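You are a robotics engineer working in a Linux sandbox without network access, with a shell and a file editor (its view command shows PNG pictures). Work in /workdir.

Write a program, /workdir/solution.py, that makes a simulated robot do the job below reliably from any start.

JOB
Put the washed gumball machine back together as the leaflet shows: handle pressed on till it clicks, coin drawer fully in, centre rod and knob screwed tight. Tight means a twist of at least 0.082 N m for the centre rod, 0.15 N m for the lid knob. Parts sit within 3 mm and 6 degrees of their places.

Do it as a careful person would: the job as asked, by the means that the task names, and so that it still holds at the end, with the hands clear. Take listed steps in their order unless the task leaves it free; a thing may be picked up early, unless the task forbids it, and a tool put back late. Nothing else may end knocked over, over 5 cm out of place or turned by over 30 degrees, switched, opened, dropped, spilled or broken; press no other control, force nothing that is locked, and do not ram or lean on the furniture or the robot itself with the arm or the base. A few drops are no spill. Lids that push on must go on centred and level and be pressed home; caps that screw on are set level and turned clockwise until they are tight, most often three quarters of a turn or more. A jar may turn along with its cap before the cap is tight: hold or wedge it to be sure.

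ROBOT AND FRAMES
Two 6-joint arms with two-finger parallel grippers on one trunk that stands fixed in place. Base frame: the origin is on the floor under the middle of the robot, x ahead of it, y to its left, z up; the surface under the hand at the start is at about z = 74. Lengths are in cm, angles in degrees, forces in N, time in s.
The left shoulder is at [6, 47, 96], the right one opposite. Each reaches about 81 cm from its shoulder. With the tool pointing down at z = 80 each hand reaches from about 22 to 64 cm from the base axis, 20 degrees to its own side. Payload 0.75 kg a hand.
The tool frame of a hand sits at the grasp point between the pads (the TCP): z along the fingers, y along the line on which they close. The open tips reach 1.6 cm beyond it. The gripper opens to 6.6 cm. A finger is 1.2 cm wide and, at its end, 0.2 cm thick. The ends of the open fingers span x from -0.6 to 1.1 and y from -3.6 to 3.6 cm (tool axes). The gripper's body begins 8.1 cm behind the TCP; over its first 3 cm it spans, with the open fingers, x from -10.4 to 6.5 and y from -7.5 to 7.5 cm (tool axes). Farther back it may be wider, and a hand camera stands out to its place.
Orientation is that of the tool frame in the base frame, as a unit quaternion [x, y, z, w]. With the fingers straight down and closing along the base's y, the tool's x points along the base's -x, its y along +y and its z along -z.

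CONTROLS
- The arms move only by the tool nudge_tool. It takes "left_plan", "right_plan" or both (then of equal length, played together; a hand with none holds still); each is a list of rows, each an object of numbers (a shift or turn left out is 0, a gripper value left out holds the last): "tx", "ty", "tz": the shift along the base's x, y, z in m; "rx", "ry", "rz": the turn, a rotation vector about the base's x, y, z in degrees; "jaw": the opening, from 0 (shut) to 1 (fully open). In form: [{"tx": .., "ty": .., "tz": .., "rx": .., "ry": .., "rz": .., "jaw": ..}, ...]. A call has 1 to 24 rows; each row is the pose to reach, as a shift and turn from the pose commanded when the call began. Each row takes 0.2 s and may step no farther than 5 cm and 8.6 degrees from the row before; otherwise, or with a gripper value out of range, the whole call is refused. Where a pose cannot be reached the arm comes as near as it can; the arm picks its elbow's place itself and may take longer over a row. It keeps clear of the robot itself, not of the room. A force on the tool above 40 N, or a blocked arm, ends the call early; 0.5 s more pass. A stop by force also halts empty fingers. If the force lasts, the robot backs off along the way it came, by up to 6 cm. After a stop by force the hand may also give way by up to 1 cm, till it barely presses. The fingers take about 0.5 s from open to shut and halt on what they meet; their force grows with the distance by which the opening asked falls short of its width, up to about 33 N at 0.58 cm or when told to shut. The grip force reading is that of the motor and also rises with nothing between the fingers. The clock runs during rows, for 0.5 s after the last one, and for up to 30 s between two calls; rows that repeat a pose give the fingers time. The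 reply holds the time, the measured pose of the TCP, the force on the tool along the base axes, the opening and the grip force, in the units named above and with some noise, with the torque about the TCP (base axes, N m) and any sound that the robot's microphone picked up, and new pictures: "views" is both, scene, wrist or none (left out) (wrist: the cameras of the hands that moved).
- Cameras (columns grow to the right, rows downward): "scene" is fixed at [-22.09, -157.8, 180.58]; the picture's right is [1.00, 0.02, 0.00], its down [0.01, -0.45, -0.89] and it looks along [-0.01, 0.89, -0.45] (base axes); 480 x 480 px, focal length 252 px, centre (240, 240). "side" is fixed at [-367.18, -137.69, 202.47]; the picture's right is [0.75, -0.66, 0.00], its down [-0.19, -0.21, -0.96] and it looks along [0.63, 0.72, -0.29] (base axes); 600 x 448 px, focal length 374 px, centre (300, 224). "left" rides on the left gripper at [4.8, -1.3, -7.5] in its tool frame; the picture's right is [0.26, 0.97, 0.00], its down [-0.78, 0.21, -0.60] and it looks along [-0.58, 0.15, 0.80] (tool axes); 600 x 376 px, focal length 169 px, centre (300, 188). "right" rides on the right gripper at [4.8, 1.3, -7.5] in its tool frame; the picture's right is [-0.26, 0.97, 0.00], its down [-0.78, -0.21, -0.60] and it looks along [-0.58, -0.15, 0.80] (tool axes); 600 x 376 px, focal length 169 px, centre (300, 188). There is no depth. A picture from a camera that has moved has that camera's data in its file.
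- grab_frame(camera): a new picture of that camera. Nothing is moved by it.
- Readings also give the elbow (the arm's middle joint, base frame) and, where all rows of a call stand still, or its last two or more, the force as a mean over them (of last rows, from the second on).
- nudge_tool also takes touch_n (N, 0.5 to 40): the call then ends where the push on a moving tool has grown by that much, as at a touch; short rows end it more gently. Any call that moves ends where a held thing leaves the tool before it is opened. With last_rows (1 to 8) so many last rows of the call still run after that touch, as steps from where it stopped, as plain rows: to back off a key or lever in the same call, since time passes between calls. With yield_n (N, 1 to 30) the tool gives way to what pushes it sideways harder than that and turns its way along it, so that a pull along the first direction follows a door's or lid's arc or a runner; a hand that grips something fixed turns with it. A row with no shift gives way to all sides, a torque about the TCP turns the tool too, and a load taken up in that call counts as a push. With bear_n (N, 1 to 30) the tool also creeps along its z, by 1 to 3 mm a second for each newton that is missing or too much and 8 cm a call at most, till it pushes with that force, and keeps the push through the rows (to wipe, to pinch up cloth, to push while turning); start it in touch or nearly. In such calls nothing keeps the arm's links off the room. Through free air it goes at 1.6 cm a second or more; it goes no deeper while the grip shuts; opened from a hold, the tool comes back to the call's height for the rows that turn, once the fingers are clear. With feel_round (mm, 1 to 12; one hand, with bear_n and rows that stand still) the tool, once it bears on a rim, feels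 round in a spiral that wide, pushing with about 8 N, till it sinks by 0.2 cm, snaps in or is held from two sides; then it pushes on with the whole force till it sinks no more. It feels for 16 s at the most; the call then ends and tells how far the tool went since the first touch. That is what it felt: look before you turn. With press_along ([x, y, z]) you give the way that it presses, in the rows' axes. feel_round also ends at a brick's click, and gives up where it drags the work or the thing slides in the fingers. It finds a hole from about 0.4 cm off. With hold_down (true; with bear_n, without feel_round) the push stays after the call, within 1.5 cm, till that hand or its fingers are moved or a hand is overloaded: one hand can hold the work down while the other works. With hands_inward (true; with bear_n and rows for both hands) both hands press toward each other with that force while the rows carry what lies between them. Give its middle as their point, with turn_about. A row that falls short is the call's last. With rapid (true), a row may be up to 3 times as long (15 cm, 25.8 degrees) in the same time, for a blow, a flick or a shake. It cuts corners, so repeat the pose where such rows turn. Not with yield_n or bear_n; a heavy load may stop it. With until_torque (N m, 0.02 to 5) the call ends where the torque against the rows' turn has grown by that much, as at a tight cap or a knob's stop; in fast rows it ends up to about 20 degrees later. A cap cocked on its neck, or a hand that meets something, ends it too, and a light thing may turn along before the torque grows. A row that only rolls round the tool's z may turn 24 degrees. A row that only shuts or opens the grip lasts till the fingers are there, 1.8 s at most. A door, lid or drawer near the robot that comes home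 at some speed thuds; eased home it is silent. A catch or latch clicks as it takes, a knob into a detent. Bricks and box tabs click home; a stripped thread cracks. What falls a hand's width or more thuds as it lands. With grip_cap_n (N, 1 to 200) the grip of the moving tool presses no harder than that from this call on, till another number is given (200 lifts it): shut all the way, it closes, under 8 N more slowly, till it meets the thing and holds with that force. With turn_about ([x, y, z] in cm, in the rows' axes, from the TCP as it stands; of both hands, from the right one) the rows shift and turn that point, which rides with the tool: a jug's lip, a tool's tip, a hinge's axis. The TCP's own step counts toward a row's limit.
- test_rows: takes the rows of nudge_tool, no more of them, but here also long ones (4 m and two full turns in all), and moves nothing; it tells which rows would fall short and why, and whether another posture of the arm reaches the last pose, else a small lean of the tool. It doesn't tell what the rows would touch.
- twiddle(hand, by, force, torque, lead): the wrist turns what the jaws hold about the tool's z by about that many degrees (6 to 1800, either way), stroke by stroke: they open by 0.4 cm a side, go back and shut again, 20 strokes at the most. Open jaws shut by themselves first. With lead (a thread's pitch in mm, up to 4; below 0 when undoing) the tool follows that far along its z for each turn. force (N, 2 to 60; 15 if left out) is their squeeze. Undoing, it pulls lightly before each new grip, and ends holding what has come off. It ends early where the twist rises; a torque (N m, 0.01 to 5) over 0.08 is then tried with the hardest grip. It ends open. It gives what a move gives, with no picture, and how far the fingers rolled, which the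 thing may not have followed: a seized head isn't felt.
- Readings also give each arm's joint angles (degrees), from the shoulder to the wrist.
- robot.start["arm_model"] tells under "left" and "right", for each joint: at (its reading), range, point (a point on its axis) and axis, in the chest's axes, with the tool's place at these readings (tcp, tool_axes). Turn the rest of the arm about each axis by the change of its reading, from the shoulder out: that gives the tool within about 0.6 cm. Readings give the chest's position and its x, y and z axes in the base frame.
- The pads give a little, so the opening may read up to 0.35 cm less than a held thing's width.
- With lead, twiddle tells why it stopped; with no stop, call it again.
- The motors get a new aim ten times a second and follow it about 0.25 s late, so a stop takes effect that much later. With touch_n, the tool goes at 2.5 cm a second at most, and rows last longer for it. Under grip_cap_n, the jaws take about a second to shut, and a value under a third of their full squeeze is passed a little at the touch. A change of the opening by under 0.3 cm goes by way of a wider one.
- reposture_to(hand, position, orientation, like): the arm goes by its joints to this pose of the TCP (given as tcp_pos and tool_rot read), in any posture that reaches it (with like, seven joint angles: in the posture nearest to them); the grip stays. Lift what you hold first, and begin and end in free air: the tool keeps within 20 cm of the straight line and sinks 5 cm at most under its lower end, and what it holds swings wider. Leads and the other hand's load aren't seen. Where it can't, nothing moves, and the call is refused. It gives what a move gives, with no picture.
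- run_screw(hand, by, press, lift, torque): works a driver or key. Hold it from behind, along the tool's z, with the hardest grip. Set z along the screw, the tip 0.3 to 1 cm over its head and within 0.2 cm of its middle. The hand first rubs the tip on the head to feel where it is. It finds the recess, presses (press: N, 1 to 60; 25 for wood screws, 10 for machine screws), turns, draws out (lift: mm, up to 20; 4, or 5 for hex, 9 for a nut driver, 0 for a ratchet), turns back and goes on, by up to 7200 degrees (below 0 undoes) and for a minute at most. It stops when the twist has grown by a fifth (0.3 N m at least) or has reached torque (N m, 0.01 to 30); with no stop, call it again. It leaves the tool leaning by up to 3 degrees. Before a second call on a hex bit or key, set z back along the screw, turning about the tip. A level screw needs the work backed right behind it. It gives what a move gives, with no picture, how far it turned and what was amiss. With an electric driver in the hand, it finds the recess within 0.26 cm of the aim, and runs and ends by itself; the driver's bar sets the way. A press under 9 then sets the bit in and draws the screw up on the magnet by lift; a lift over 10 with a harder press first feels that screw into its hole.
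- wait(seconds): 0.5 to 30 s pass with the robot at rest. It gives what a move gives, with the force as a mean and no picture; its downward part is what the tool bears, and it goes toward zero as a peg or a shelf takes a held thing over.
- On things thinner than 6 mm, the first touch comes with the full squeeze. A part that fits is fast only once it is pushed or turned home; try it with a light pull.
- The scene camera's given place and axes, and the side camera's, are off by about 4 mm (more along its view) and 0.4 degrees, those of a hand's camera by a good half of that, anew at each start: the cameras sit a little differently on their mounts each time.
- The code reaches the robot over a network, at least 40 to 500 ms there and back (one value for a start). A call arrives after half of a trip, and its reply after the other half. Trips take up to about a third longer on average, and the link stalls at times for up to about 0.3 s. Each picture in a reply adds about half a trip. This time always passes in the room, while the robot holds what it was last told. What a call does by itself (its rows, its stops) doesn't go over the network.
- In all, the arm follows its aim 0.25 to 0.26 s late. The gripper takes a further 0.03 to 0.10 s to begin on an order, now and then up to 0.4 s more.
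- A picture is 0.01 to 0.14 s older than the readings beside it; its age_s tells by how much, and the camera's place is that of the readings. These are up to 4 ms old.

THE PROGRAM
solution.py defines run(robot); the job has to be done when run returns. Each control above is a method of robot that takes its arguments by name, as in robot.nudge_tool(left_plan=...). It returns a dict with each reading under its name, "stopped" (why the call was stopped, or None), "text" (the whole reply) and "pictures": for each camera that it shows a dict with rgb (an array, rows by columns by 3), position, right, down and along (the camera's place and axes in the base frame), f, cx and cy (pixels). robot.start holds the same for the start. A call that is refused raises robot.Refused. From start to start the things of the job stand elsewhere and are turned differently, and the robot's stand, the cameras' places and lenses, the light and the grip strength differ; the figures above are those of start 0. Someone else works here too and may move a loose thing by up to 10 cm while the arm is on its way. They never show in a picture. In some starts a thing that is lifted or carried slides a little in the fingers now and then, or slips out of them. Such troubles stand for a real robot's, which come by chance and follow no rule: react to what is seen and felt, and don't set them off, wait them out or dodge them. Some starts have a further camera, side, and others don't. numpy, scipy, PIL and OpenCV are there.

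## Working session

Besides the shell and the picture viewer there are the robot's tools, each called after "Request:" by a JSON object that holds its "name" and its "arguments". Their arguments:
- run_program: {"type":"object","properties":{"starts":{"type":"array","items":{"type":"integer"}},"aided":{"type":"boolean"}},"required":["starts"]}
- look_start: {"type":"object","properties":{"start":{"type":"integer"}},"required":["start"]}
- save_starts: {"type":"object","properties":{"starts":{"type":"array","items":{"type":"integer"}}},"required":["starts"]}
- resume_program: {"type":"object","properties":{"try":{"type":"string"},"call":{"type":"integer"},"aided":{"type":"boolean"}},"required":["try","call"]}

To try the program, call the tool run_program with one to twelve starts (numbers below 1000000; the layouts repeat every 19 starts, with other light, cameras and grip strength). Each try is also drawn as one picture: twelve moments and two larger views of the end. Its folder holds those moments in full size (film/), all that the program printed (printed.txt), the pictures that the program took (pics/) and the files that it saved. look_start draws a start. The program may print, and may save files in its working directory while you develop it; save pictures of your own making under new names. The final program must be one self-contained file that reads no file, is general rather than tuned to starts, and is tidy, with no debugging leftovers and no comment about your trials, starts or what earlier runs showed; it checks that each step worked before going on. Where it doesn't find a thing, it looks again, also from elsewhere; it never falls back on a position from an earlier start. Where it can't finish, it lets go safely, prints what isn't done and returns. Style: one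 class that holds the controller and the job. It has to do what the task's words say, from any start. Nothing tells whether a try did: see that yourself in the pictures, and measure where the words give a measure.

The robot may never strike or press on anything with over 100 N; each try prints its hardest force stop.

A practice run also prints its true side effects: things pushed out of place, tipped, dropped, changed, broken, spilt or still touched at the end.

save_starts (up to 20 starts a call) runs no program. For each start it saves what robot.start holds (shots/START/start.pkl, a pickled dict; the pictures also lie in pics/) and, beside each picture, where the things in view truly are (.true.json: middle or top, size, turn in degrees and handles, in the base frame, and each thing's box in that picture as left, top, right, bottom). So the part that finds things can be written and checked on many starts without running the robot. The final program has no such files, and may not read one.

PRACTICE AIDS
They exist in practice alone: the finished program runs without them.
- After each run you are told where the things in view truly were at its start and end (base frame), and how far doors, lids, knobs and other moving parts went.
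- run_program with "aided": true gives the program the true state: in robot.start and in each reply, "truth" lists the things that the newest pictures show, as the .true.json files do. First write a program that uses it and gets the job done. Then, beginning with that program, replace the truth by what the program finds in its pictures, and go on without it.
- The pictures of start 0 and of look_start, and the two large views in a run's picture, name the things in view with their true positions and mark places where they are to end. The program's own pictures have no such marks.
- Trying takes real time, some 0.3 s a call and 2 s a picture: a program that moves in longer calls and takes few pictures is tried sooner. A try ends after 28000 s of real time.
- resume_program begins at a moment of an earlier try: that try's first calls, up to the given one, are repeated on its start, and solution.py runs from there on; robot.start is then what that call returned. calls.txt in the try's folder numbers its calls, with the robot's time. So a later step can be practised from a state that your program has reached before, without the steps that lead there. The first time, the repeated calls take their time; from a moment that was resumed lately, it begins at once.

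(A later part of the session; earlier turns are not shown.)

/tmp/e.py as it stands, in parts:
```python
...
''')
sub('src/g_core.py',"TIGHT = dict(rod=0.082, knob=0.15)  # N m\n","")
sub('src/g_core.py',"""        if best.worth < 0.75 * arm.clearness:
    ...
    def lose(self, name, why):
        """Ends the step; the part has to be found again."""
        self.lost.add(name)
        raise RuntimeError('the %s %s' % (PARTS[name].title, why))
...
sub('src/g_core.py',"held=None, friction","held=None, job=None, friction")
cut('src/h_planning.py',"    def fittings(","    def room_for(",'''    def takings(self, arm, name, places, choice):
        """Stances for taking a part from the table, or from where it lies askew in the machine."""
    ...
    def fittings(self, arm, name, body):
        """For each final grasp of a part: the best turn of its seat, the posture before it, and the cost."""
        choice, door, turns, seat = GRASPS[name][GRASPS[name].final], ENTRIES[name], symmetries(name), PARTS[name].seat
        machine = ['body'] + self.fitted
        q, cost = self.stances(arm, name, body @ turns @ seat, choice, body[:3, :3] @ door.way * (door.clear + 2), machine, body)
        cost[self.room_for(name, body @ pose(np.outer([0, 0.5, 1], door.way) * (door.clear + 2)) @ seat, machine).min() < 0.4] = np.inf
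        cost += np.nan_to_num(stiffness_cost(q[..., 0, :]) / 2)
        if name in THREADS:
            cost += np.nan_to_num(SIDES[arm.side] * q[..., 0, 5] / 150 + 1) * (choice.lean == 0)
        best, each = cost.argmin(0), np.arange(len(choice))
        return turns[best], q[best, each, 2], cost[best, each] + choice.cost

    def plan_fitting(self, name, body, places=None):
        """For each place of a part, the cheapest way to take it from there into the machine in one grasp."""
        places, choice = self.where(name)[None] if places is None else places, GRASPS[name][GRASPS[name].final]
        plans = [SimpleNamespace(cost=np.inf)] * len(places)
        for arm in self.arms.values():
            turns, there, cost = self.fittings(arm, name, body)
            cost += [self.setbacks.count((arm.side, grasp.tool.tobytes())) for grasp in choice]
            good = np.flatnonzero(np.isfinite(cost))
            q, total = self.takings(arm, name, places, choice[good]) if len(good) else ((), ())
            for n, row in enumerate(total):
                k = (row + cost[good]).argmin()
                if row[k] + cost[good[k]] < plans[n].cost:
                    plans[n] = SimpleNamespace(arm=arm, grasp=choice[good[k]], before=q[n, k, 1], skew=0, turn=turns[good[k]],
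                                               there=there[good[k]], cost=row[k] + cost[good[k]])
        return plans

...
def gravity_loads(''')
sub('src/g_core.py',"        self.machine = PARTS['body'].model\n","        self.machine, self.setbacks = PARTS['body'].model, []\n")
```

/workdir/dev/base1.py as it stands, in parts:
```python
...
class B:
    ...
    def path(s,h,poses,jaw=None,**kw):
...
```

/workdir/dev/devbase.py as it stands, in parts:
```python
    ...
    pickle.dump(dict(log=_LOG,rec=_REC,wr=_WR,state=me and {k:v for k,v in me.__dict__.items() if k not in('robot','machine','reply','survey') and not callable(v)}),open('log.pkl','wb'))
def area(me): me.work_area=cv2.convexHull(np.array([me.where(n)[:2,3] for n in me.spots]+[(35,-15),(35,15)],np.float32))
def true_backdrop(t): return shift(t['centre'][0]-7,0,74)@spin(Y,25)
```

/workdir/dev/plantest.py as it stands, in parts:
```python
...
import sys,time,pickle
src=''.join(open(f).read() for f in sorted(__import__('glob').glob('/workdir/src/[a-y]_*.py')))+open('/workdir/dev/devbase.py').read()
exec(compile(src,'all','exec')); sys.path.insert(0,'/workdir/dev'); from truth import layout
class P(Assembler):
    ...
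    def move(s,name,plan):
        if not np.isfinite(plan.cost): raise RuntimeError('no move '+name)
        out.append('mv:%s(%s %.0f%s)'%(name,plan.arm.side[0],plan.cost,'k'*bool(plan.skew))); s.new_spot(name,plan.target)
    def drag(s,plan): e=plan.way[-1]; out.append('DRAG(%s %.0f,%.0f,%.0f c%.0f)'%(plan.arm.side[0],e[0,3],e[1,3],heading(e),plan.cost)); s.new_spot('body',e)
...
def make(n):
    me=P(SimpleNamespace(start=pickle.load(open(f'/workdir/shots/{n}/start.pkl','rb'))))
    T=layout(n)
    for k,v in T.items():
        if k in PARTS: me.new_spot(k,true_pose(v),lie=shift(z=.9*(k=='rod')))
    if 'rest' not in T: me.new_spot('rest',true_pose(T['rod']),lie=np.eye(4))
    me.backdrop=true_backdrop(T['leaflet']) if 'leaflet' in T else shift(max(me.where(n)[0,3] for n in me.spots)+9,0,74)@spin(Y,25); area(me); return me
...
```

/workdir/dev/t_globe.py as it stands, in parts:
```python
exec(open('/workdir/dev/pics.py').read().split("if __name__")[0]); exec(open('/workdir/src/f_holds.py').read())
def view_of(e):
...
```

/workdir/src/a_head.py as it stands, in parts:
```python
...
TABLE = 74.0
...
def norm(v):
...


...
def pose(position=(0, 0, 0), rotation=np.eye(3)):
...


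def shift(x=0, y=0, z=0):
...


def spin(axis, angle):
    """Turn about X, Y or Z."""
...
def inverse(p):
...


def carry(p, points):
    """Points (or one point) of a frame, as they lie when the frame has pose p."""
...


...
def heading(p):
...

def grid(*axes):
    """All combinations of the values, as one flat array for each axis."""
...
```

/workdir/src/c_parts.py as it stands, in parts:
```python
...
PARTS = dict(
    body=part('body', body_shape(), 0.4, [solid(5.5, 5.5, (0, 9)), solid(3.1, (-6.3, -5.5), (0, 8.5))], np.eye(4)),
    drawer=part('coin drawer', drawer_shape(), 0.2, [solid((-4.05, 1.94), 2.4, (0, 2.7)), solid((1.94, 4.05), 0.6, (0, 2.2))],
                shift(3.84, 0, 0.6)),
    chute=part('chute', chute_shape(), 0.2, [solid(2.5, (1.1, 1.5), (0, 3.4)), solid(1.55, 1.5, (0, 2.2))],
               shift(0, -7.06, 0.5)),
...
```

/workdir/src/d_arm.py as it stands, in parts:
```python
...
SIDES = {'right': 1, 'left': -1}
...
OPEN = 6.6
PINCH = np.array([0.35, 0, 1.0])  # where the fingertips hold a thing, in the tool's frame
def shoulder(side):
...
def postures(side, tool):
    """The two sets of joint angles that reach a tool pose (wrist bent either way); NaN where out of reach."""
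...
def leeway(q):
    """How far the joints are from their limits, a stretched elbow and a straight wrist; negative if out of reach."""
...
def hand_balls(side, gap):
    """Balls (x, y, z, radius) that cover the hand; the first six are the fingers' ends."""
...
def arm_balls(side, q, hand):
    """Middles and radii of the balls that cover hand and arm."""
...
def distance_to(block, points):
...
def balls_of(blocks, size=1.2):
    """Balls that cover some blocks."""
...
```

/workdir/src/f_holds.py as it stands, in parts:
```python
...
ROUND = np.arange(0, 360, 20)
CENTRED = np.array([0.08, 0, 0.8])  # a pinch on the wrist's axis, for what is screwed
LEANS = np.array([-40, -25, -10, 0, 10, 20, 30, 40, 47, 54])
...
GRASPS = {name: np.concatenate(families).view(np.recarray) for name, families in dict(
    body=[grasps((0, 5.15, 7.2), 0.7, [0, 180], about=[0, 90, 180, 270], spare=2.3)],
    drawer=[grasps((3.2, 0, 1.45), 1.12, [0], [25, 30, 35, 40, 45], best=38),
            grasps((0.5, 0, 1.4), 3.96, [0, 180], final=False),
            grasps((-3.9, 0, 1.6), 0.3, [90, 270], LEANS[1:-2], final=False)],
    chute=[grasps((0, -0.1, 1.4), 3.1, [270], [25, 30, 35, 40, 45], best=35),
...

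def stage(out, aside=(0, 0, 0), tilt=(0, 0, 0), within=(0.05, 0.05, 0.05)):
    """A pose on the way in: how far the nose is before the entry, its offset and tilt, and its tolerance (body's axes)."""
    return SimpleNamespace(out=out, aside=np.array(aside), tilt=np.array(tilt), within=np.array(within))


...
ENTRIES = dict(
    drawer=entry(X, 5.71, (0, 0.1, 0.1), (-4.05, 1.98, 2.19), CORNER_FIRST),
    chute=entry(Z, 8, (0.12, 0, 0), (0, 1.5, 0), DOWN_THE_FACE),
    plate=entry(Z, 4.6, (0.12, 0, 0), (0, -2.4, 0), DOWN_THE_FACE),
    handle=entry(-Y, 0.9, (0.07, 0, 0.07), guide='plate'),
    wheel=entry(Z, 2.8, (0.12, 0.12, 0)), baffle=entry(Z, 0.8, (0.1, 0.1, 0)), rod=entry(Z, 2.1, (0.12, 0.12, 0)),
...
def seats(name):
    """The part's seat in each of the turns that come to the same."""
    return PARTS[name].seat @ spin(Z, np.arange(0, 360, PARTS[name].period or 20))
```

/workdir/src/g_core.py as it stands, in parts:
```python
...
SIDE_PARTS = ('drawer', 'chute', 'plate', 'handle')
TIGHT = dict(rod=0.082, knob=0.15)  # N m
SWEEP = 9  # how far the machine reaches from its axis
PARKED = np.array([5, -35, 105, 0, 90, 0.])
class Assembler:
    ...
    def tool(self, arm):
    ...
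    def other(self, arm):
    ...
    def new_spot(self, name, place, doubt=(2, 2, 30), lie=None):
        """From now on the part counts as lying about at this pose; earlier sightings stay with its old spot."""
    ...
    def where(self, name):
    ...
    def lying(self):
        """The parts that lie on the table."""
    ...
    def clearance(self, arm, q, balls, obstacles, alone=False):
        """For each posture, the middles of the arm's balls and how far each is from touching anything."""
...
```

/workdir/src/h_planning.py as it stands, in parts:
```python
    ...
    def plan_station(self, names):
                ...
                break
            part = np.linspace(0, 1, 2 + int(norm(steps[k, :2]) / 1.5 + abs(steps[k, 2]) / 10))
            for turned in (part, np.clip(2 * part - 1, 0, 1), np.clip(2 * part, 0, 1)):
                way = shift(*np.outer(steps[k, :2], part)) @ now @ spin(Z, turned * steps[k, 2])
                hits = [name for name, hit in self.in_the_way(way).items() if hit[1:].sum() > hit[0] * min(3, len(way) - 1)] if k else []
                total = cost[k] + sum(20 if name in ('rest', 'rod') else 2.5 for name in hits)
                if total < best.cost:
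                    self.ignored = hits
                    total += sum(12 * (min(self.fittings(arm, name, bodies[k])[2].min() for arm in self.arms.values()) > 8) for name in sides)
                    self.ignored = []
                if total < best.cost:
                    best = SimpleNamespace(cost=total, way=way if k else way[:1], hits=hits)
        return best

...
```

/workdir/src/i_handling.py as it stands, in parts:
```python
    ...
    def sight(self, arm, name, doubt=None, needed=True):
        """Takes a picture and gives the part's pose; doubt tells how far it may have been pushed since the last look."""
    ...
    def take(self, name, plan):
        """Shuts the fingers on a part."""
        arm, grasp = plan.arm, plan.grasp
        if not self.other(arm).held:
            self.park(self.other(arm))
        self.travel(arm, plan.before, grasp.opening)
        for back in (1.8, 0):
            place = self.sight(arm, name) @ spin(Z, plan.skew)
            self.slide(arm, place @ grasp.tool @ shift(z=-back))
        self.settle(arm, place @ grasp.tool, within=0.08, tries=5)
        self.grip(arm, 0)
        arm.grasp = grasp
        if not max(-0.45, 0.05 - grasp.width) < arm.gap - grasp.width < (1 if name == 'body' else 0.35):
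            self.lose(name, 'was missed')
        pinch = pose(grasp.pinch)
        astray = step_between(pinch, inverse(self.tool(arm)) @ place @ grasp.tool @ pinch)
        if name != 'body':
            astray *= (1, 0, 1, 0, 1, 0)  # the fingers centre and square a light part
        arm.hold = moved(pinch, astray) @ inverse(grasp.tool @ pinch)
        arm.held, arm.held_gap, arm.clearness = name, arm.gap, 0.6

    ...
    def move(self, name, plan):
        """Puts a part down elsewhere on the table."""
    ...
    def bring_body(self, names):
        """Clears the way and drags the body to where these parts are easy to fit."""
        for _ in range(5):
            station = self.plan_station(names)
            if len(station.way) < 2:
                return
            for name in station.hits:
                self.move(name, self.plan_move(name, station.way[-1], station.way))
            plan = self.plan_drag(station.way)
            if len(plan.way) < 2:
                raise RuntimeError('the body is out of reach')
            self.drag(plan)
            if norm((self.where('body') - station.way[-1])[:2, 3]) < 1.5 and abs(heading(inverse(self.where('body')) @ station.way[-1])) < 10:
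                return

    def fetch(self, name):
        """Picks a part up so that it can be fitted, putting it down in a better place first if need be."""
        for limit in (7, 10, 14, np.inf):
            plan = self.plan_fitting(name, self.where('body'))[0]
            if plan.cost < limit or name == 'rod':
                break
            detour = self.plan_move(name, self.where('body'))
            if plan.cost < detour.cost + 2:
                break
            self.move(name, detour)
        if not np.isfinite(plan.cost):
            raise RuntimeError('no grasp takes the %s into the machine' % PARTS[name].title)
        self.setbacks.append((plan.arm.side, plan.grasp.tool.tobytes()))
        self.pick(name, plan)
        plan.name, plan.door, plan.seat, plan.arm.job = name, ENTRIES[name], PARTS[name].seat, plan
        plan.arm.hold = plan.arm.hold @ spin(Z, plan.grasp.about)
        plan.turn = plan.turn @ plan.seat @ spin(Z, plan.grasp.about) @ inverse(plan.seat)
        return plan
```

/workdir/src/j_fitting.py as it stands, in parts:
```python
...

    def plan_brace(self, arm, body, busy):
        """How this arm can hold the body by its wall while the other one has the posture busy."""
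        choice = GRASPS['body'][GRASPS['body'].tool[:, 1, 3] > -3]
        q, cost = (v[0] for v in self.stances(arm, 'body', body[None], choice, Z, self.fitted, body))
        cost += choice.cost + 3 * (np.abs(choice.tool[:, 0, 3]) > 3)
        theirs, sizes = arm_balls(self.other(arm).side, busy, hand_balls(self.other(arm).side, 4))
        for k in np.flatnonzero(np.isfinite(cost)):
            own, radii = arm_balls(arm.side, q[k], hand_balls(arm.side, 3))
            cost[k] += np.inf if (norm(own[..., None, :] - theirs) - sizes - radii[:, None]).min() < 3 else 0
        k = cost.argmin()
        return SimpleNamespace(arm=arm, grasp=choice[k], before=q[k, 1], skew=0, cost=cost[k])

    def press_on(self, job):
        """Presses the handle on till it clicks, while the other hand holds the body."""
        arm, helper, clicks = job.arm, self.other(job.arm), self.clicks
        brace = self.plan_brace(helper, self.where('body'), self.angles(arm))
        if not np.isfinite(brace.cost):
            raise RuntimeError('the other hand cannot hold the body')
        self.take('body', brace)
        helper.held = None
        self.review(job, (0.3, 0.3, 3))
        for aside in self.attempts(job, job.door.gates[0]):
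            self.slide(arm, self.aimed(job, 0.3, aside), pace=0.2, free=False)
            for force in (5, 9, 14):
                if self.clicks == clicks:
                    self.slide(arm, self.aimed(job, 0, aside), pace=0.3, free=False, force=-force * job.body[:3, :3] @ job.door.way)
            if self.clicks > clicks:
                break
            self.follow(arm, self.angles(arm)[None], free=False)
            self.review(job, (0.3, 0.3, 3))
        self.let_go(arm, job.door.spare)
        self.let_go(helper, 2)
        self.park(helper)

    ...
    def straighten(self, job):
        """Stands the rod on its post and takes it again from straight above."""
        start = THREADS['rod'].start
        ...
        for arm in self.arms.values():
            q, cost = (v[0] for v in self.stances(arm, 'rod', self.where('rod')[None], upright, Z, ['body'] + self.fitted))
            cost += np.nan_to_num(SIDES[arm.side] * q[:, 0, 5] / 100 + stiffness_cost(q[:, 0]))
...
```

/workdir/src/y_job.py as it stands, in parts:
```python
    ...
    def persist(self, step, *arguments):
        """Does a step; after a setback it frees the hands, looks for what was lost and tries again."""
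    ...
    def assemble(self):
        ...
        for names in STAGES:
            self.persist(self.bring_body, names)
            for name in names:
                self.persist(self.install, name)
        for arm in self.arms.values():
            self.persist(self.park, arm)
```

```bash
cd /workdir; python - <<'E'
s=open('/tmp/e.py').read()
s=s.replace('''        """Ends the step; the part has to be found again."""''','''        \\"\\"\\"Ends the step; the part has to be found again.\\"\\"\\"''')
open('/tmp/e.py','w').write(s)
E
python /tmp/e.py && python - <<'E'
import sys; sys.path.insert(0,'/workdir/dev'); from sub import *
sub('src/g_core.py',"self.machine, self.setbacks = PARTS['body'].model, []","self.machine, self.setbacks, self.homes = PARTS['body'].model, [], {}")
sub('src/g_core.py',"SWEEP = 9 ","STAGES = (['drawer'], ['chute', 'plate', 'handle'], ['wheel', 'baffle', 'rod', 'ring', 'globe', 'lid', 'knob'])\nSWEEP = 9 ")
sub('src/h_planning.py',"""                    total += sum(12 * (min(self.fittings(arm, name, bodies[k])[2].min() for arm in self.arms.values()) > 8) for name in sides)
""","""                    total += sum(12 * (min(self.best_fitting(arm, name, bodies[k]) for arm in self.arms.values()) > 8) for name in sides)
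""")
sub('src/h_planning.py',"""            cost += np.nan_to_num(SIDES[arm.side] * q[..., 0, 5] / 150 + 1) * (choice.lean == 0)
""","""            cost += np.nan_to_num(SIDES[arm.side] * q[..., 0, 5] / 150 + 1) * (choice.lean == 0)
        if name == 'handle':
            for n, k in zip(*np.nonzero(np.isfinite(cost))):
                cost[n, k] += max(self.plan_brace(self.other(arm), body, q[n, k, 0]).cost - 6, 0)
""")
sub('src/h_planning.py',"    def plan_fitting(","""    def best_fitting(self, arm, name, body):
        return self.fittings(arm, name, body)[2].min()

    def plan_fitting(""")
E
export OMP_NUM_THREADS=1; (python dev/plantest.py 'range(0,19,2)' > /tmp/p0.txt 2>&1 & python dev/plantest.py 'range(1,19,2)' > /tmp/p1.txt 2>&1; wait); cat /tmp/p0.txt /tmp/p1.txt | sort -n | cut -c1-330
```

```text
0 (44,-4,-8) DRAG(l 44,4,-68 c2) mv:drawer(r 4) dra:r2 !!no move chute mv:plate(r 2) pla:r2 mv:handle(r 5) han:r2 DRAG(r 36,-7,-68 c1) whe:l2 baf:r1 rod:r0 rin:l3 glo:l3 lid:l2 18s
1 (41,5,-139) DRAG(l 44,7,-94 c0) dra:r2 DRAG(l 34,-4,26 c1) mv:chute(l 20) mv:chute(l 6) chu:r4 pla:r2 han:r2 whe:l1 baf:r0 rod:r5 rin:l3 glo:l2 lid:l1 kno:r1 16s
2 (52,-8,176) DRAG(r 46,-10,-109 c1) mv:drawer(r 3) dra:r2 mv:knob(r 3) DRAG(r 36,-4,161 c1) chu:l2 mv:plate(r 17) mv:plate(r 17) mv:plate(r 17) mv:plate(r 17) !!no grasp takes the coin plate into the machine han:l4 whe:l1 baf:r1 rod:r1 rin:l3 glo:l2 lid:l1 kno:r2 22s
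3 (58,-3,112) mv:chute(l 2) DRAG(r 54,-0,-159 c29) DRAG(l 44,7,-99 c5) mv:drawer(r 3) dra:r2 chu:l1 mv:plate(l 3) pla:l1 mv:handle(r 3) han:l3 DRAG(l 34,-4,-99 c0) whe:l1 baf:r0 rod:r1 rin:l3 glo:l2 lid:l1 kno:r1 27s
4 (27,0,-161) mv:handle(l 17) DRAG(r 34,0,34 c1) mv:drawer(l 16) mv:drawer(l 16) mv:drawer(l 16) mv:drawer(l 16) !!no grasp takes the coin drawer into the machine DRAG(r 31,-4,154 c0) chu:l1 mv:plate(r 6) pla:l1 han:l3 whe:l1 baf:r0 rod:r0 rin:l3 glo:l2 lid:l1 kno:r1 25s
5 (46,-15,-55) DRAG(r 44,-10,-85 c0) dra:r1 DRAG(r 36,-7,20 c0) mv:chute(l 17) mv:chute(l 17) mv:chute(l 17) mv:chute(l 17) !!no grasp takes the chute into the machine mv:plate(r 2) pla:r1 han:r1 whe:l2 baf:r2 rod:r5 rin:l3 glo:l3 lid:l2 kno:r1 19s
6 (47,-11,-65) DRAG(r 44,-7,-80 c0) dra:r3 mv:chute(r 3) chu:r2 mv:plate(r 8) pla:r2 mv:handle(r 2) han:r2 DRAG(r 36,-7,-80 c0) whe:l2 baf:r0 rod:r0 rin:l3 glo:l3 lid:l2 kno:r1 19s
7 (64,-10,76) mv:chute(r 5) mv:plate(r 5) DRAG(r 50,-6,40 c17) DRAG(r 44,-7,-80 c3) dra:r1 chu:r1 pla:r2 han:r4 DRAG(r 36,-7,-80 c0) whe:l2 baf:r2 rod:r3 rin:l3 glo:l3 lid:l2 kno:r2 21s
8 (53,-11,-97) DRAG(r 48,-14,-97 c1) mv:drawer(r 4) dra:r1 DRAG(r 48,-14,-112 c0) chu:r2 mv:plate(r 2) pla:r1 mv:handle(r 4) han:l3 DRAG(r 36,-7,-112 c0) whe:l2 baf:r0 !!no grasp takes the centre rod into the machine rin:l3 glo:l7 lid:l2 kno:r1 28s
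9 (52,-14,20) DRAG(r 44,-10,-85 c1) mv:drawer(r 4) dra:r3 chu:r3 pla:r1 mv:handle(r 3) han:r2 DRAG(r 34,-4,-85 c0) whe:l1 baf:r0 rod:r1 rin:l3 glo:l3 lid:l1 kno:r1 24s
10 (40,-13,-1) DRAG(r 31,-7,59 c0) mv:drawer(r 12) dra:l3 DRAG(r 31,-7,44 c0) mv:chute(l 4) chu:r2 pla:r2 mv:handle(r 3) han:r1 whe:l1 baf:r0 rod:r0 rin:l3 glo:l2 lid:l1 24s
11 (44,-11,-146) DRAG(r 44,-7,-86 c0) !!no move drawer DRAG(r 36,-7,169 c0) chu:l2 mv:plate(r 6) pla:l1 mv:handle(l 2) han:l1 whe:l2 baf:r0 rod:r3 rin:l3 glo:l3 lid:l2 mv:knob(r 5) kno:r1 24s
12 (63,-19,71) DRAG(r 53,-14,-28 c21) DRAG(r 46,-10,-88 c1) dra:r2 DRAG(r 46,-10,-103 c0) chu:r1 pla:r5 mv:handle(r 5) han:l3 mv:wheel(r 2) DRAG(r 36,-7,-103 c0) whe:r0 rod:r1 rin:l3 glo:l3 lid:l2 kno:r1 29s
13 (47,-11,-42) DRAG(r 44,-7,-87 c0) mv:drawer(r 3) dra:r1 mv:chute(r 9) chu:r1 mv:plate(r 2) pla:r1 han:r1 DRAG(r 36,-7,-87 c0) whe:l2 baf:r3 rod:r0 rin:l3 glo:l4 lid:l2 kno:r3 19s
14 (42,-10,106) mv:chute(l 15) mv:chute(l 15) mv:chute(l 15) mv:chute(l 15) !!no grasp takes the chute into the machine mv:plate(r 16) mv:plate(l 15) mv:plate(l 15) mv:plate(l 15) !!no grasp takes the coin plate into the machine mv:handle(r 16) mv:handle(l 15) mv:handle(l 15) mv:handle(l 15) !!no grasp takes the handle into the 
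15 (53,-19,-155) DRAG(r 46,-18,-95 c0) mv:drawer(r 3) dra:r1 DRAG(r 44,-14,-110 c0) mv:chute(r 2) chu:r2 pla:r4 mv:handle(r 5) han:l3 DRAG(r 34,-7,-130 c0) whe:l2 baf:r0 rod:r0 rin:l3 glo:r2 lid:l2 kno:r1 26s
16 (33,10,-84) !!no move wheel dra:r2 DRAG(l 34,7,156 c0) mv:chute(l 4) chu:l1 mv:plate(r 6) pla:l3 han:l4 whe:l1 baf:r1 rod:r4 rin:l2 glo:l3 lid:l0 mv:knob(r 16) mv:knob(r 15) mv:knob(r 16) mv:knob(r 16) !!no grasp takes the lid knob into the machine 24s
17 (67,-12,47) DRAG(r 66,-11,42 c32) DRAG(r 60,-10,-45 c33) DRAG(r 44,-7,-105 c5) mv:drawer(r 5) dra:r2 mv:chute(r 3) chu:r1 pla:r1 mv:handle(r 5) han:l2 whe:l4 baf:r1 rod:r2 rin:l3 glo:l4 lid:l3 mv:knob(r 8) kno:r6 33s
18 (63,-10,97) mv:drawer(r 18) mv:plate(r 2) DRAG(r 44,-10,-98 c15) mv:drawer(r 2) dra:r1 mv:chute(l 7) chu:r2 pla:r1 mv:handle(r 8) han:l4 DRAG(r 36,-7,-98 c0) whe:l2 baf:r1 rod:r1 rin:l3 glo:l3 lid:l2 mv:knob(r 11) kno:r1 21s
```

```bash
cd /workdir; export OMP_NUM_THREADS=1; cat > /tmp/d.py <<'E'
import sys; __name__='x'; exec(open('/workdir/dev/plantest.py').read())
def diag(me,k):
    b=me.where('body'); loose=[n for n in me.lying() if n not in('body',k)]
    def f(): return min(me.best_fitting(a,k,b) for a in me.arms.values())
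    def t(): return min((me.takings(a,k,(me.where(k)@spin(Z,s))[None],GRASPS[k])[1][0]+GRASPS[k].cost).min() for a in me.arms.values() for s in(0,22,-22))
    r=[k,me.where(k)[:2,3].round(0),round(heading(me.where(k))),'body',b[:2,3].round(0),round(heading(b)),'fit %.1f take %.1f'%(f(),t())]
    me.ignored=loose; r.append('free: fit %.1f take %.1f'%(f(),t()))
    for n in loose:
        me.ignored=[]; a,c=f(),t(); me.ignored=[n]
        if f()<a-2: r.append('fit<'+n)
        if t()<c-2: r.append('take<'+n)
    me.ignored=[]; bd=me.backdrop; me.backdrop=shift(30)@bd; r.append('nobackdrop take %.1f'%t()); me.backdrop=bd
    print(n0,*r,flush=True)
for n0 in eval(sys.argv[1]):
    out=[]; me=make(n0)
    for names in STAGES:
        names=[k for k in names if k in me.spots]
        try: me.bring_body(names)
        except RuntimeError as e: diag(me,str(e).split()[-1])
        for k in names:
            try: me.fetch(k)
            except RuntimeError as e: diag(me,k)
            me.fitted.append(k)
E
(python /tmp/d.py '[0,2,4,5]' & python /tmp/d.py '[8,11,16]'; wait) 2>&1 | cut -c1-220
```

```text
0 chute [62.  0.] 102 body [44.  4.] -68 fit 1.0 take inf free: fit 1.0 take inf nobackdrop take inf
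8 rod [ 75. -20.] -68 body [36. -7.] -112 fit 0.5 take 7.6 free: fit 0.5 take 7.6 nobackdrop take 7.6
11 drawer [64. -6.] 158 body [44. -7.] -86 fit 0.5 take inf free: fit 0.5 take inf nobackdrop take inf
2 plate [46. -9.] 156 body [36. -4.] 161 fit 0.6 take 0.7 free: fit 0.6 take 0.7 nobackdrop take 0.7
16 wheel [50. 11.] -177 body [33. 10.] -84 fit 0.3 take 0.6 free: fit 0.3 take 0.5 nobackdrop take 0.6
4 drawer [30. 11.] -120 body [34.  0.] 34 fit inf take 0.2 free: fit 3.1 take 0.2 fit<handle nobackdrop take 0.2
16 knob [ 36. -11.] 41 body [34.  7.] 156 fit 0.4 take 0.2 free: fit 0.4 take 0.2 nobackdrop take 0.2
5 chute [51. 19.] -40 body [36. -7.] 20 fit 0.5 take 0.3 free: fit 0.5 take 0.3 nobackdrop take 0.3
```

```bash
cd /workdir; cat > /tmp/e.py <<'E'
import sys; sys.path.insert(0,'/workdir/dev'); from sub import *
cut('src/f_holds.py',"LEANS = ","def stage(",'''LEANS = np.array([-58, -50, -40, -25, -10, 0, 10, 20, 30, 40, 47])
UPRIGHT, SKEWS = LEANS[2:], (0, -22, 22)


def grasps(contact, width, azimuths, leans=LEANS, about=(0,), skews=(0,), best=5, spare=1.8, final=True, pinch=PINCH):
    """Grasps in a part's frame. The fingertips meet at contact and close along y turned by the azimuth; the hand
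    leans away from its camera's side; about repeats all that round the part's axis. The hand may approach skewed,
    and then turns the part as it shuts. Only final grasps can fit the part."""
    about, azimuth, lean, skew = grid(about, azimuths, leans, skews)
    fields = dict(tool=(4, 4), approach=(4, 4), pinch=3, cost=(), width=(), opening=(), about=(), lean=(), final=())
    found = np.recarray(len(lean), [(name, bool if name == 'final' else float, shape) for name, shape in fields.items()])
    found.tool, found.approach = (spin(Z, about) @ pose(contact) @ spin(Z, azimuth + k * skew) @ spin(Y, 180 + lean) @ pose(-pinch)
                                  for k in (0, 1))
    found.cost = np.minimum(((lean - best) / 25) ** 2, np.abs(lean - best) / 15) + np.abs(skew) / 6
    found.width, found.opening = width, np.minimum(width + spare + 0.6 * (skew != 0), OPEN)
    found.final, found.pinch, found.about, found.lean = final, pinch, about, lean
    return found


def knob_grasps(height, width):
    return [grasps((0, 0, height), width, ROUND, UPRIGHT), grasps((0, 0, height), width, ROUND, LEANS[:2], final=False)]


GRASPS = {name: np.concatenate(families).view(np.recarray) for name, families in dict(
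    body=[grasps((0, 5.15, 7.2), 0.7, [0, 180], np.r_[UPRIGHT, 54, 60], about=[0, 90, 180, 270], spare=2.3)],
    drawer=[grasps((3.2, 0, 1.45), 1.12, [0], [25, 30, 35, 40, 45], best=38),
            grasps((0.5, 0, 1.4), 3.96, [0, 180], skews=SKEWS, final=False),
            grasps((-3.9, 0, 1.6), 0.3, [90, 270], LEANS[2:], final=False)],
    chute=[grasps((0, -0.1, 1.4), 3.1, [270], [25, 30, 35, 40, 45], best=35),
           grasps((0, -0.2, 1.5), 3.1, [270], LEANS[5:], skews=SKEWS, final=False),
           grasps((0, -0.2, 1.5), 3.1, [90], LEANS[:6], skews=SKEWS, final=False),
           grasps((0, 1.31, 1.9), 5, [90, 270], spare=1.6, final=False),
           grasps((0, 1.31, 3), 0.38, [0, 180], skews=SKEWS, final=False)],
    plate=[grasps((0, 1.66, 1.25), 3, [90], [30, 35, 40, 45], best=42),
           grasps((0, 1.66, 1.25), 3, [90, 270], skews=SKEWS, final=False),
           grasps((0, 1.66, 1.3), 1.33, [0, 180], spare=1.3, final=False)],
    handle=[grasps((0, 0, 1.75), 3.8, [90], [25, 30, 35, 40, 45], about=[0, 180], best=36),
            grasps((0, 0, 1.75), 3.8, [90, 270], final=False),
            grasps((0, 0, 1.85), 1.08, [0, 180], skews=(0, -25, 25, -45, 45), final=False)],
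    wheel=knob_grasps(1.75, 2.78), baffle=knob_grasps(1.1, 2.26), lid=knob_grasps(1.95, 2.64),
    rod=[grasps((0, 0, 10), 1.21, FLATS, [0], best=0, pinch=CENTRED),
         grasps((0, 0, 10), 1.21, FLATS, [30, 40, 47, 54, 62], skews=(0, -18, 18), best=-25)],
    ring=[grasps((0, 4.85, 1.2), 1.3, [0, 180], UPRIGHT, about=ROUND, spare=1.6)],
    globe=[grasps((0, 3.85, 9.75), 0.3, [0, 180], np.r_[UPRIGHT, 54], about=ROUND, spare=2.2)],
    knob=[grasps((0, 0, 1.05), 2.56, ROUND, [0], pinch=CENTRED), grasps((0, 0, 0.9), 2.56, ROUND, final=False)]).items()}


''')
sub('src/f_holds.py',"PARTS[name].period or 20))","20 if name == 'rod' else PARTS[name].period or 20))")
E
python /tmp/e.py
cat > src/h_planning.py <<'E'

    # ------------------------------------------------------------ choosing grasps and places

    def stances(self, arm, name, tools, openings, way=4 * Z, close=(), body=None, careful=True):
        """For tool poses (places by grasps): the postures at them, backed off from them and shifted by way, and their cost."""
        q = postures(arm.side, np.stack([tools, tools @ shift(z=-4), pose(np.reshape(way, (-1, 1, 3))) @ tools], 2))
        room = np.where(np.nan_to_num(np.abs(q - q[..., :1, :]).max((-1, -2)), nan=99) < 60, leeway(q).min(-1), -99)
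        cost = 4 * np.exp(-np.maximum(room, 0) / 9) + 3 * (q[..., 0, 4] < 0) + 0.0001 * q[..., 0, 3] ** 2
        cost = np.where(room > 1.5, cost, np.inf)
        q, cost = np.where((cost[0] <= cost[1])[..., None, None], q[0], q[1]), cost.min(0)
        obstacles = self.obstacles([name], close, body) if careful else self.obstacles(PARTS, ())[1:]
        for opening in np.unique(openings):
            good = np.isfinite(cost) & (openings == opening)
            if good.any():
                free = self.clearance(arm, q[good], hand_balls(arm.side, opening), obstacles, alone=True)[1].min((1, 2))
                cost[good] += np.where(free > 0.2, 3 * np.exp(-np.maximum(free, 0) / 0.7), np.inf)
        return q, cost

    def takings(self, arm, name, places, choice):
        """Stances for taking a part from the table, or from where it lies askew in the machine."""
        close = ['body'] + self.fitted if self.in_machine(name) else []
        q, cost = self.stances(arm, name, places[:, None] @ choice.approach, choice.opening, self.way_out(name), close)
        return q, cost + choice.cost

    def in_machine(self, name):
        there = (inverse(self.where('body')) @ self.where(name))[:3, 3]
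        return name != 'body' and there[2] > 0.3 and norm(there[:2]) < SWEEP

    def way_out(self, name):
        """The shift that frees a part from where it lies."""
        if not self.in_machine(name):
            return Z * (5 if name == 'rod' else 3)
        body, door = self.where('body'), ENTRIES[name]
        out = (inverse(body) @ self.where(name) - PARTS[name].seat)[:3, 3] @ door.way
        return body[:3, :3] @ door.way * max(door.clear + 2 - out, 2)

    def fittings(self, arm, name, body):
        """For each final grasp of a part: the best turn of its seat, the postures there, and their cost."""
        choice, door, turns, seat = GRASPS[name][GRASPS[name].final], ENTRIES[name], symmetries(name), PARTS[name].seat
        machine, way = ['body'] + self.fitted, door.way * (door.clear + 2)
        q, cost = self.stances(arm, name, (body @ turns @ seat)[:, None] @ choice.tool, choice.opening, body[:3, :3] @ way, machine, body)
        cost[self.room_for(name, body @ pose(np.outer([0, 0.5, 1], way)) @ seat, machine).min() < 0.4] = np.inf
        cost += np.nan_to_num(stiffness_cost(q[..., 0, :]) / 2)
        if name in THREADS:
            cost += np.nan_to_num(SIDES[arm.side] * q[..., 0, 5] / 150 + 1) * (choice.lean == 0)
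        if name == 'handle':
            for n, k in zip(*np.nonzero(np.isfinite(cost))):
                cost[n, k] += max(self.plan_brace(self.other(arm), body, q[n, k, 0]).cost - 6, 0)
        best, each = cost.argmin(0), np.arange(len(choice))
        return turns[best], q[best, each], cost[best, each]

    def plan_brace(self, arm, body, busy):
        """How this arm can hold the body by its wall while the other one has the posture busy."""
        choice = GRASPS['body'][GRASPS['body'].tool[:, 1, 3] > -3]
        q, cost = (v[0] for v in self.stances(arm, 'body', (body @ choice.tool)[None], choice.opening, Z, self.fitted, body))
        cost += choice.cost + 3 * (np.abs(choice.tool[:, 0, 3]) > 3)
        theirs, sizes = arm_balls(self.other(arm).side, busy, hand_balls(self.other(arm).side, 4))
        for k in np.flatnonzero(np.isfinite(cost)):
            own, radii = arm_balls(arm.side, q[k], hand_balls(arm.side, 3))
            cost[k] += np.inf if (norm(own[..., None, :] - theirs) - sizes - radii[:, None]).min() < 3 else 0
        k = cost.argmin()
        return SimpleNamespace(arm=arm, grasp=choice[k], before=q[k, 1], cost=cost[k])

    def plan_fitting(self, name, body, places=None):
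        """For each place of a part, the cheapest way to take it from there into the machine in one grasp."""
        places, choice = self.where(name)[None] if places is None else places, GRASPS[name][GRASPS[name].final]
        plans = [SimpleNamespace(cost=np.inf)] * len(places)
        for arm in self.arms.values():
            turns, there, cost = self.fittings(arm, name, body)
            cost += [self.setbacks.count((arm.side, grasp.tool.tobytes())) for grasp in choice]
            good = np.argsort(cost + choice.cost)[:min(np.isfinite(cost).sum(), 5000 // len(places))]
            q, total = self.takings(arm, name, places, choice[good]) if len(good) else ((), ())
            for n, row in enumerate(total):
                k = (row + cost[good]).argmin()
                if row[k] + cost[good[k]] < plans[n].cost:
                    plans[n] = SimpleNamespace(arm=arm, grasp=choice[good[k]], before=q[n, k, 1], turn=turns[good[k]],
                                               there=there[good[k], 2], cost=row[k] + cost[good[k]])
        return plans

    def room_for(self, name, places, skip=()):
        """How far a part would be from other things at each of these places."""
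        balls = balls_of(PARTS[name].solids)
        points = carry(places, balls[:, :3])
        return np.min([(distance_to(block, carry(inverse(place), points)) - balls[:, 3]).min(-1)
                       for place, block, _ in self.obstacles([name, *skip])[1:]], 0)

    def plan_move(self, name, body, avoid=np.zeros((0, 3))):
        """The best way to put a part down elsewhere, from where it can go into the machine; avoid lists circles (x, y, radius)."""
        x, y, angle = self.random.uniform((22, -60, 0), (66, 60, 360), (3000, 3)).T
        places = shift(x, y, self.estimate[36]) @ spin(Z, angle)
        near, far = np.sort([norm(places[:, :2, 3] - shoulder(side)[:2]) for side in SIDES], 0)
        places = places[(near > 22) & (near < 62) & self.on_table(places, PARTS[name].reach)]
        room = np.minimum(self.room_for(name, places),
                          (norm(places[:, None, :2, 3] - avoid[:, :2]) - avoid[:, 2]).min(1, initial=99) - PARTS[name].reach)
        keep = np.flatnonzero(room > 1.5)[:700 if name in SIDE_PARTS else 200]
        if not len(keep):
            return SimpleNamespace(cost=np.inf)
        places, plans = places[keep], []
        later = np.minimum([plan.cost for plan in self.plan_fitting(name, body, places)], 14 + 0.1 * np.abs(places[:, 1, 3]))
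        later += 3 * np.exp(-room[keep] / 2) + 0.02 * norm((places - self.where(name))[:, :3, 3])
        for arm in self.arms.values():
            q, cost = (v[0] for v in self.takings(arm, name, self.where(name)[None], GRASPS[name]))
            good = np.argsort(cost)[:min(np.isfinite(cost).sum(), 24)]
            best = np.argsort(later + np.maximum(norm(places[:, :2, 3] - shoulder(arm.side)[:2]) - 60, 0) ** 2 / 12)[:150]
            if len(good):
                there, total = self.stances(arm, name, places[best, None] @ GRASPS[name].tool[good], GRASPS[name].opening[good])
                total += cost[good] + later[best, None]
                n, k = np.unravel_index(total.argmin(), total.shape)
                plans.append(SimpleNamespace(arm=arm, grasp=GRASPS[name][good[k]], before=q[good[k], 1], target=places[best[n]],
                                             there=there[n, k, 2], cost=total[n, k]))
        return min(plans, key=lambda plan: plan.cost, default=SimpleNamespace(cost=np.inf))

    def hindrances(self, name, stances):
        """What a stance for this part costs at best if loose parts may be cleared away, those parts, and circles to keep
        them out of. The function stances gives an arm's postures and their costs."""
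        def best():
            options = [(arm, *stances(arm)) for arm in self.arms.values()]
            return min(((cost.min(), arm, q[cost.argmin()]) for arm, q, cost in options), key=lambda option: option[0])

        cost, ignored = best()[0], self.ignored
        if cost > 5:
            loose = [other for other in self.lying() if other not in (name, 'body', 'rod', 'rest', *ignored)]
            self.ignored = ignored + loose
            cleared, arm, q = best()
            self.ignored = ignored
            if cleared + 4 < cost:
                middles, radii = arm_balls(arm.side, q, hand_balls(arm.side, 5))
                balls = np.c_[middles.reshape(-1, 3), np.tile(radii, len(q))]
                hits = [other for other in loose if min((distance_to(block, carry(inverse(self.where(other)), balls[:, :3]))
                                                         - balls[:, 3]).min() for block in PARTS[other].solids) < 1]
                return cleared + 2.5 * len(hits), hits, balls[balls[:, 2] - balls[:, 3] < TABLE + 10][:, [0, 1, 3]]
        return cost, [], np.zeros((0, 3))

    def ease_of_fitting(self, name, bodies):
        """Rough cost of fitting a part for each pose of the body, with a price for having to put it down on the way."""
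        choice, door, costs = GRASPS[name][GRASPS[name].final], ENTRIES[name], []
        for arm in self.arms.values():
            taking = np.minimum(self.takings(arm, name, self.where(name)[None], choice)[1], 5 + choice.cost)
            fitting = self.stances(arm, name, (bodies @ PARTS[name].seat)[:, None] @ choice.tool, choice.opening,
                                   bodies[:, :3, :3] @ door.way * (door.clear + 2), careful=False)[1]
            costs.append((taking + fitting).min(1))
        return np.minimum(np.min(costs, 0), 30)

    def in_the_way(self, bodies):
        """For each loose part, whether the body with what is fitted to it would touch it at these poses."""
        balls = np.concatenate([np.c_[carry(PARTS[name].seat, b[:, :3]), b[:, 3]] for name in ['body'] + self.fitted
                                for b in [balls_of(PARTS[name].solids)]])
        balls = balls[balls[:, 2] < 4]
        points = carry(bodies, balls[:, :3])
        return {name: np.min([(distance_to(block, carry(inverse(self.where(name)), points)) - balls[:, 3]).min(-1)
                              for block in PARTS[name].solids], 0) < (2.5 if name == 'globe' else 1.3)
                for name in self.lying() if name != 'body'}

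    def plan_station(self, names):
        """Where the body should stand for fitting these parts: its poses on the way there, and the parts in that way."""
        now, sides = self.where('body'), [name for name in names if name in SIDE_PARTS]
        x, y, angle = grid(np.arange(31, 58, 2.5), np.arange(-21, 22, 3.5), np.arange(-180, 180, 15) if sides else [0, -20, 20])
        steps = np.r_[np.zeros((1, 3)), np.c_[x - now[0, 3], y - now[1, 3], angle]]
        bodies = shift(*steps[:, :2].T) @ now @ spin(Z, steps[:, 2])
        near, far = np.sort([norm(bodies[:, :2, 3] - shoulder(side)[:2]) for side in SIDES], 0)
        cost = (np.maximum(near - 51, 0) ** 2 / 6 + np.maximum(far - 59, 0) ** 2 / 20) * (0.25 if sides else 1)
        cost += 0.04 * norm(steps[:, :2]) + 0.006 * np.abs(steps[:, 2]) + steps.any(1) * (2.5 + 99 * ~self.on_table(bodies, 7))
        for name in SIDE_PARTS:
            if name not in self.fitted:
                cost += self.ease_of_fitting(name, bodies) * (1 if name in names else 0.15)
        blocked = self.in_the_way(bodies)
        rough = cost + sum((20 if name in ('rest', 'rod') else 2.5) * hit for name, hit in blocked.items()) * steps.any(1)
        best = SimpleNamespace(cost=np.inf)
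        for k in np.argsort(rough)[:120]:
            if rough[k] >= best.cost:
                break
            part, ways = np.linspace(0, 1, 2 + int(norm(steps[k, :2]) / 1.5 + abs(steps[k, 2]) / 10)) if k else np.zeros(1), []
            for turned in (part, np.clip(2 * part - 1, 0, 1), np.clip(2 * part, 0, 1)):
                way = shift(*np.outer(steps[k, :2], part)) @ now @ spin(Z, turned * steps[k, 2])
                hits = [name for name, hit in self.in_the_way(way).items() if hit[1:].sum() > hit[0] * min(3, len(way) - 1)]
                ways.append(SimpleNamespace(cost=cost[k] + sum(20 if name in ('rest', 'rod') else 2.5 for name in hits), way=way, hits=hits))
            station = min(ways, key=lambda option: option.cost)
            self.ignored = station.hits
            for name in sides:
                if station.cost < best.cost:
                    station.cost += np.clip(self.hindrances(name, lambda arm: self.fittings(arm, name, bodies[k])[1:])[0] - 3, 0, 20)
            self.ignored = []
            best = min(best, station, key=lambda option: option.cost)
        return best

    def plan_drag(self, way):
        """The grasp on the body's wall that takes it farthest along its way."""
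        plans, choice = [], GRASPS['body']
        choice = choice[choice.tool[:, 1, 3] > -3] if 'chute' in self.fitted else choice
        for arm in self.arms.values():
            tools = way[:, None] @ choice.tool
            q, cost = self.stances(arm, 'body', tools, choice.opening, Z, self.fitted, careful=False)
            cost[0] = self.stances(arm, 'body', tools[:1], choice.opening, Z, self.fitted)[1][0]
            smooth = np.abs(np.diff(q[:, :, 0], axis=0, prepend=q[:1, :, 0])).max(-1) < 40
            good = np.cumprod(np.isfinite(cost) & smooth, 0).astype(bool)
            total = np.where(good, cost + stiffness_cost(q[:, :, 0]), 0).max(0) + choice.cost + 20 * (1 - good.mean(0)) + 99 * ~good[1]
            k = total.argmin()
            plans.append(SimpleNamespace(arm=arm, grasp=choice[k], before=q[0, k, 1], way=way[good[:, k]], cost=total[k]))
        return min(plans, key=lambda plan: plan.cost)

    def on_table(self, places, radius):
        return np.array([cv2.pointPolygonTest(self.work_area, (x, y), True) >= radius for x, y in places[:, :2, 3].tolist()])
E
cat > /tmp/e.py <<'E'
import sys; sys.path.insert(0,'/workdir/dev'); from sub import *
cut('src/j_fitting.py',"    def plan_brace(","    def press_on(","")
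sub('src/j_fitting.py',"self.stances(arm, 'rod', self.where('rod')[None], upright, Z, ['body'] + self.fitted))","self.stances(arm, 'rod', (self.where('rod') @ upright.tool)[None], upright.opening, Z, ['body'] + self.fitted))")
sub('src/i_handling.py',"""            place = self.sight(arm, name) @ spin(Z, plan.skew)
""","""            place = self.sight(arm, name) @ grasp.approach @ inverse(grasp.tool)
""")
sub('src/i_handling.py',"self.plan_move(name, station.way[-1], station.way))","self.plan_move(name, station.way[-1], np.c_[station.way[:, :2, 3], np.full(len(station.way), SWEEP)]))")
sub('src/i_handling.py',"""        for limit in (7, 10, 14, np.inf):
""","""        self.make_room(name, lambda arm: self.fittings(arm, name, self.where('body'))[1:])
        self.make_room(name, lambda arm: [v[0] for v in self.takings(arm, name, self.where(name)[None], GRASPS[name])])
        for limit in (7, 10, 14, np.inf):
""")
sub('src/i_handling.py',"    def fetch(self, name):",'''    def make_room(self, name, stances):
        _, hits, circles = self.hindrances(name, stances)
        for other in hits:
            self.move(other, self.plan_move(other, self.where('body'), circles))

    def fetch(self, name):''')
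sub('src/y_job.py',"""            self.persist(self.bring_body, names)
            for name in names:
                self.persist(self.install, name)
""","""            for k, name in enumerate(names):
                if name in (*SIDE_PARTS, 'wheel'):
                    self.persist(self.bring_body, names[k:])
                self.persist(self.install, name)
""")
sub('dev/plantest.py',"""        try: me.bring_body(names)
        except RuntimeError as e: out.append('!!'+str(e))
        except KeyError: pass
        for k in names:
            try: me.fetch(k)
""","""        for i,k in enumerate(names):
            try:
                if k in (*SIDE_PARTS,'wheel'): me.bring_body(names[i:])
                me.fetch(k)
""")
sub('dev/plantest.py',"'k'*bool(plan.skew)","'k'*(not np.allclose(plan.grasp.tool,plan.grasp.approach))")
sub('dev/plantest.py',"    if 'rest' not in T:","    if 'drawer' not in T: me.new_spot('drawer',shift(28,5,74))\n    if 'rest' not in T:")
sub('dev/devbase.py',"def area(me): me.work_area=cv2.convexHull(np.array([me.where(n)[:2,3] for n in me.spots]+[(35,-15),(35,15)],np.float32))","""def area(me):
    P=np.array([me.where(n)[:2,3] for n in me.spots]); a,b=P.min(0)-5,P.max(0)+5; a[0]=min(a[0],24); me.work_area=np.array([a,(b[0]-8,a[1]),(b[0]-8,b[1]),(a[0],b[1])],np.float32)""")
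E
python /tmp/e.py; export OMP_NUM_THREADS=1; (python dev/plantest.py 'range(0,19,2)' > /tmp/p0.txt 2>&1 & python dev/plantest.py 'range(1,19,2)' > /tmp/p1.txt 2>&1; wait); cat /tmp/p0.txt /tmp/p1.txt | sort -n | sed -E 's/ (whe|baf|rin|glo|lid|kno|rod):[lr][0-4]//g' | cut -c1-300
```

```text
0 (44,-4,-8) DRAG(r 31,-7,67 c0) mv:drawer(r 6) dra:l2 mv:globe(l 3) mv:chute(l 26k) mv:chute(r 4) chu:r1 mv:plate(r 3) pla:r2 mv:handle(r 6) han:r3 38s
1 (41,5,-139) DRAG(l 44,7,-94 c0) dra:r2 DRAG(l 34,-4,26 c1) mv:chute(l 10) chu:r5 pla:r2 han:r2 rod:r5 29s
2 (52,-8,176) DRAG(r 46,-10,-109 c1) mv:drawer(r 2) dra:r2 mv:knob(r 5) chu:l5 DRAG(r 34,4,161 c1) mv:plate(r 6) pla:l3 han:l3 mv:knob(r 16) mv:knob(r 16) mv:knob(r 4) 40s
3 (58,-3,112) mv:chute(l 2) DRAG(r 54,-0,-159 c22) DRAG(l 44,7,-99 c5) mv:drawer(r 2) dra:r1 DRAG(l 44,7,-99 c0) mv:chute(l 2) chu:l1 mv:plate(l 3) pla:l1 mv:handle(r 3) han:l3 DRAG(l 34,-4,-99 c0) 43s
4 (27,0,-161) DRAG(r 31,4,49 c1) mv:globe(l 1) dra:l1 DRAG(l 31,4,49 c0) mv:chute(l 7) chu:r3 mv:plate(r 3) pla:r2 mv:handle(l 7) han:r5 mv:knob(r 6) 42s
5 (46,-15,-55) DRAG(r 44,-10,-85 c0) dra:r1 mv:chute(l 4) chu:r2 mv:plate(r 2) pla:r1 mv:handle(r 16) mv:handle(l 15) mv:handle(l 15) mv:handle(l 15) !!no grasp takes the handle into the machine DRAG(r 31,-7,-85 c0) rod:r6 40s
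6 (47,-11,-65) DRAG(r 44,-7,-80 c0) dra:r3 mv:chute(r 2) chu:r1 mv:plate(r 5) pla:r1 mv:handle(r 2) han:r1 DRAG(r 31,-7,-80 c0) 31s
7 (64,-10,76) mv:chute(r 4) mv:plate(r 4) DRAG(r 50,-6,40 c13) DRAG(r 44,-7,-80 c3) dra:r1 DRAG(r 36,-7,25 c0) chu:r2 pla:r1 han:r3 40s
8 (53,-11,-97) mv:drawer(r 3) dra:r1 DRAG(r 48,-14,-112 c1) chu:r2 mv:plate(r 2) pla:r1 mv:handle(r 4) han:l3 DRAG(r 31,-7,-112 c0)0 glo:l7 35s
9 (52,-14,20) DRAG(r 44,-10,-85 c1) mv:drawer(r 4) dra:r3 chu:r3 pla:r1 mv:handle(r 3) han:r2 DRAG(r 34,-4,-85 c0) 33s
10 (40,-13,-1) DRAG(r 31,-7,59 c0) mv:drawer(r 12) dra:l3 DRAG(r 31,-7,44 c0) mv:chute(l 4) chu:r2 pla:r2 mv:handle(r 3) han:r1 34s
11 (44,-11,-146) DRAG(r 44,-7,-86 c0) !!no move drawer DRAG(r 36,-7,169 c0) chu:l2 mv:plate(r 6) pla:l2 mv:handle(l 2) han:l1 mv:knob(r 5) 34s
12 (63,-19,71) DRAG(r 53,-14,-28 c17) DRAG(r 46,-10,-88 c1) dra:r2 DRAG(r 46,-10,-103 c0) chu:r1 pla:r5 mv:handle(r 4) han:l3 mv:wheel(r 2) DRAG(r 34,-4,-103 c0) 36s
13 (47,-11,-42) DRAG(r 31,-4,63 c0) mv:wheel(l 3) mv:drawer(r 4) dra:l1 mv:chute(r 9) chu:r1 mv:plate(r 3) pla:r2 han:r3 33s
14 (42,-10,106) DRAG(r 36,-7,61 c0) mv:drawer(l 3) dra:l2 DRAG(r 44,-10,-119 c2) chu:l2 pla:r1 mv:handle(r 4) han:l2 DRAG(r 34,-4,-99 c0) mv:knob(r 3) 35s
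15 (53,-19,-155) DRAG(r 46,-18,-95 c0) mv:drawer(r 2) dra:r1 DRAG(r 44,-14,-110 c0) mv:chute(r 2) chu:r1 pla:r4 mv:handle(r 4) han:l3 DRAG(r 34,-7,-130 c0) 36s
16 (33,10,-84) mv:wheel(l 2) DRAG(l 44,7,-99 c0) mv:chute(r 4) dra:r4 chu:l2 mv:plate(r 3) pla:l2 han:l3 DRAG(l 34,4,-99 c0) mv:knob(r 16) mv:knob(r 16) mv:knob(r 6) 37s
17 (67,-12,47) DRAG(r 65,-11,38 c24) DRAG(r 46,-7,-69 c14) DRAG(r 44,-7,-84 c0) mv:drawer(r 17) mv:drawer(l 15) mv:drawer(l 15) mv:drawer(l 15) !!no grasp takes the coin drawer into the machine mv:chute(r 3) chu:r1 pla:r1 han:r2 mv:knob(r 7) kno:r5 49s
18 (63,-10,97) mv:drawer(r 5) DRAG(r 31,-7,67 c3) dra:l2 DRAG(r 31,-7,37 c0) mv:chute(l 8) chu:r4 pla:r3 han:r2 mv:knob(r 3) 34s
```

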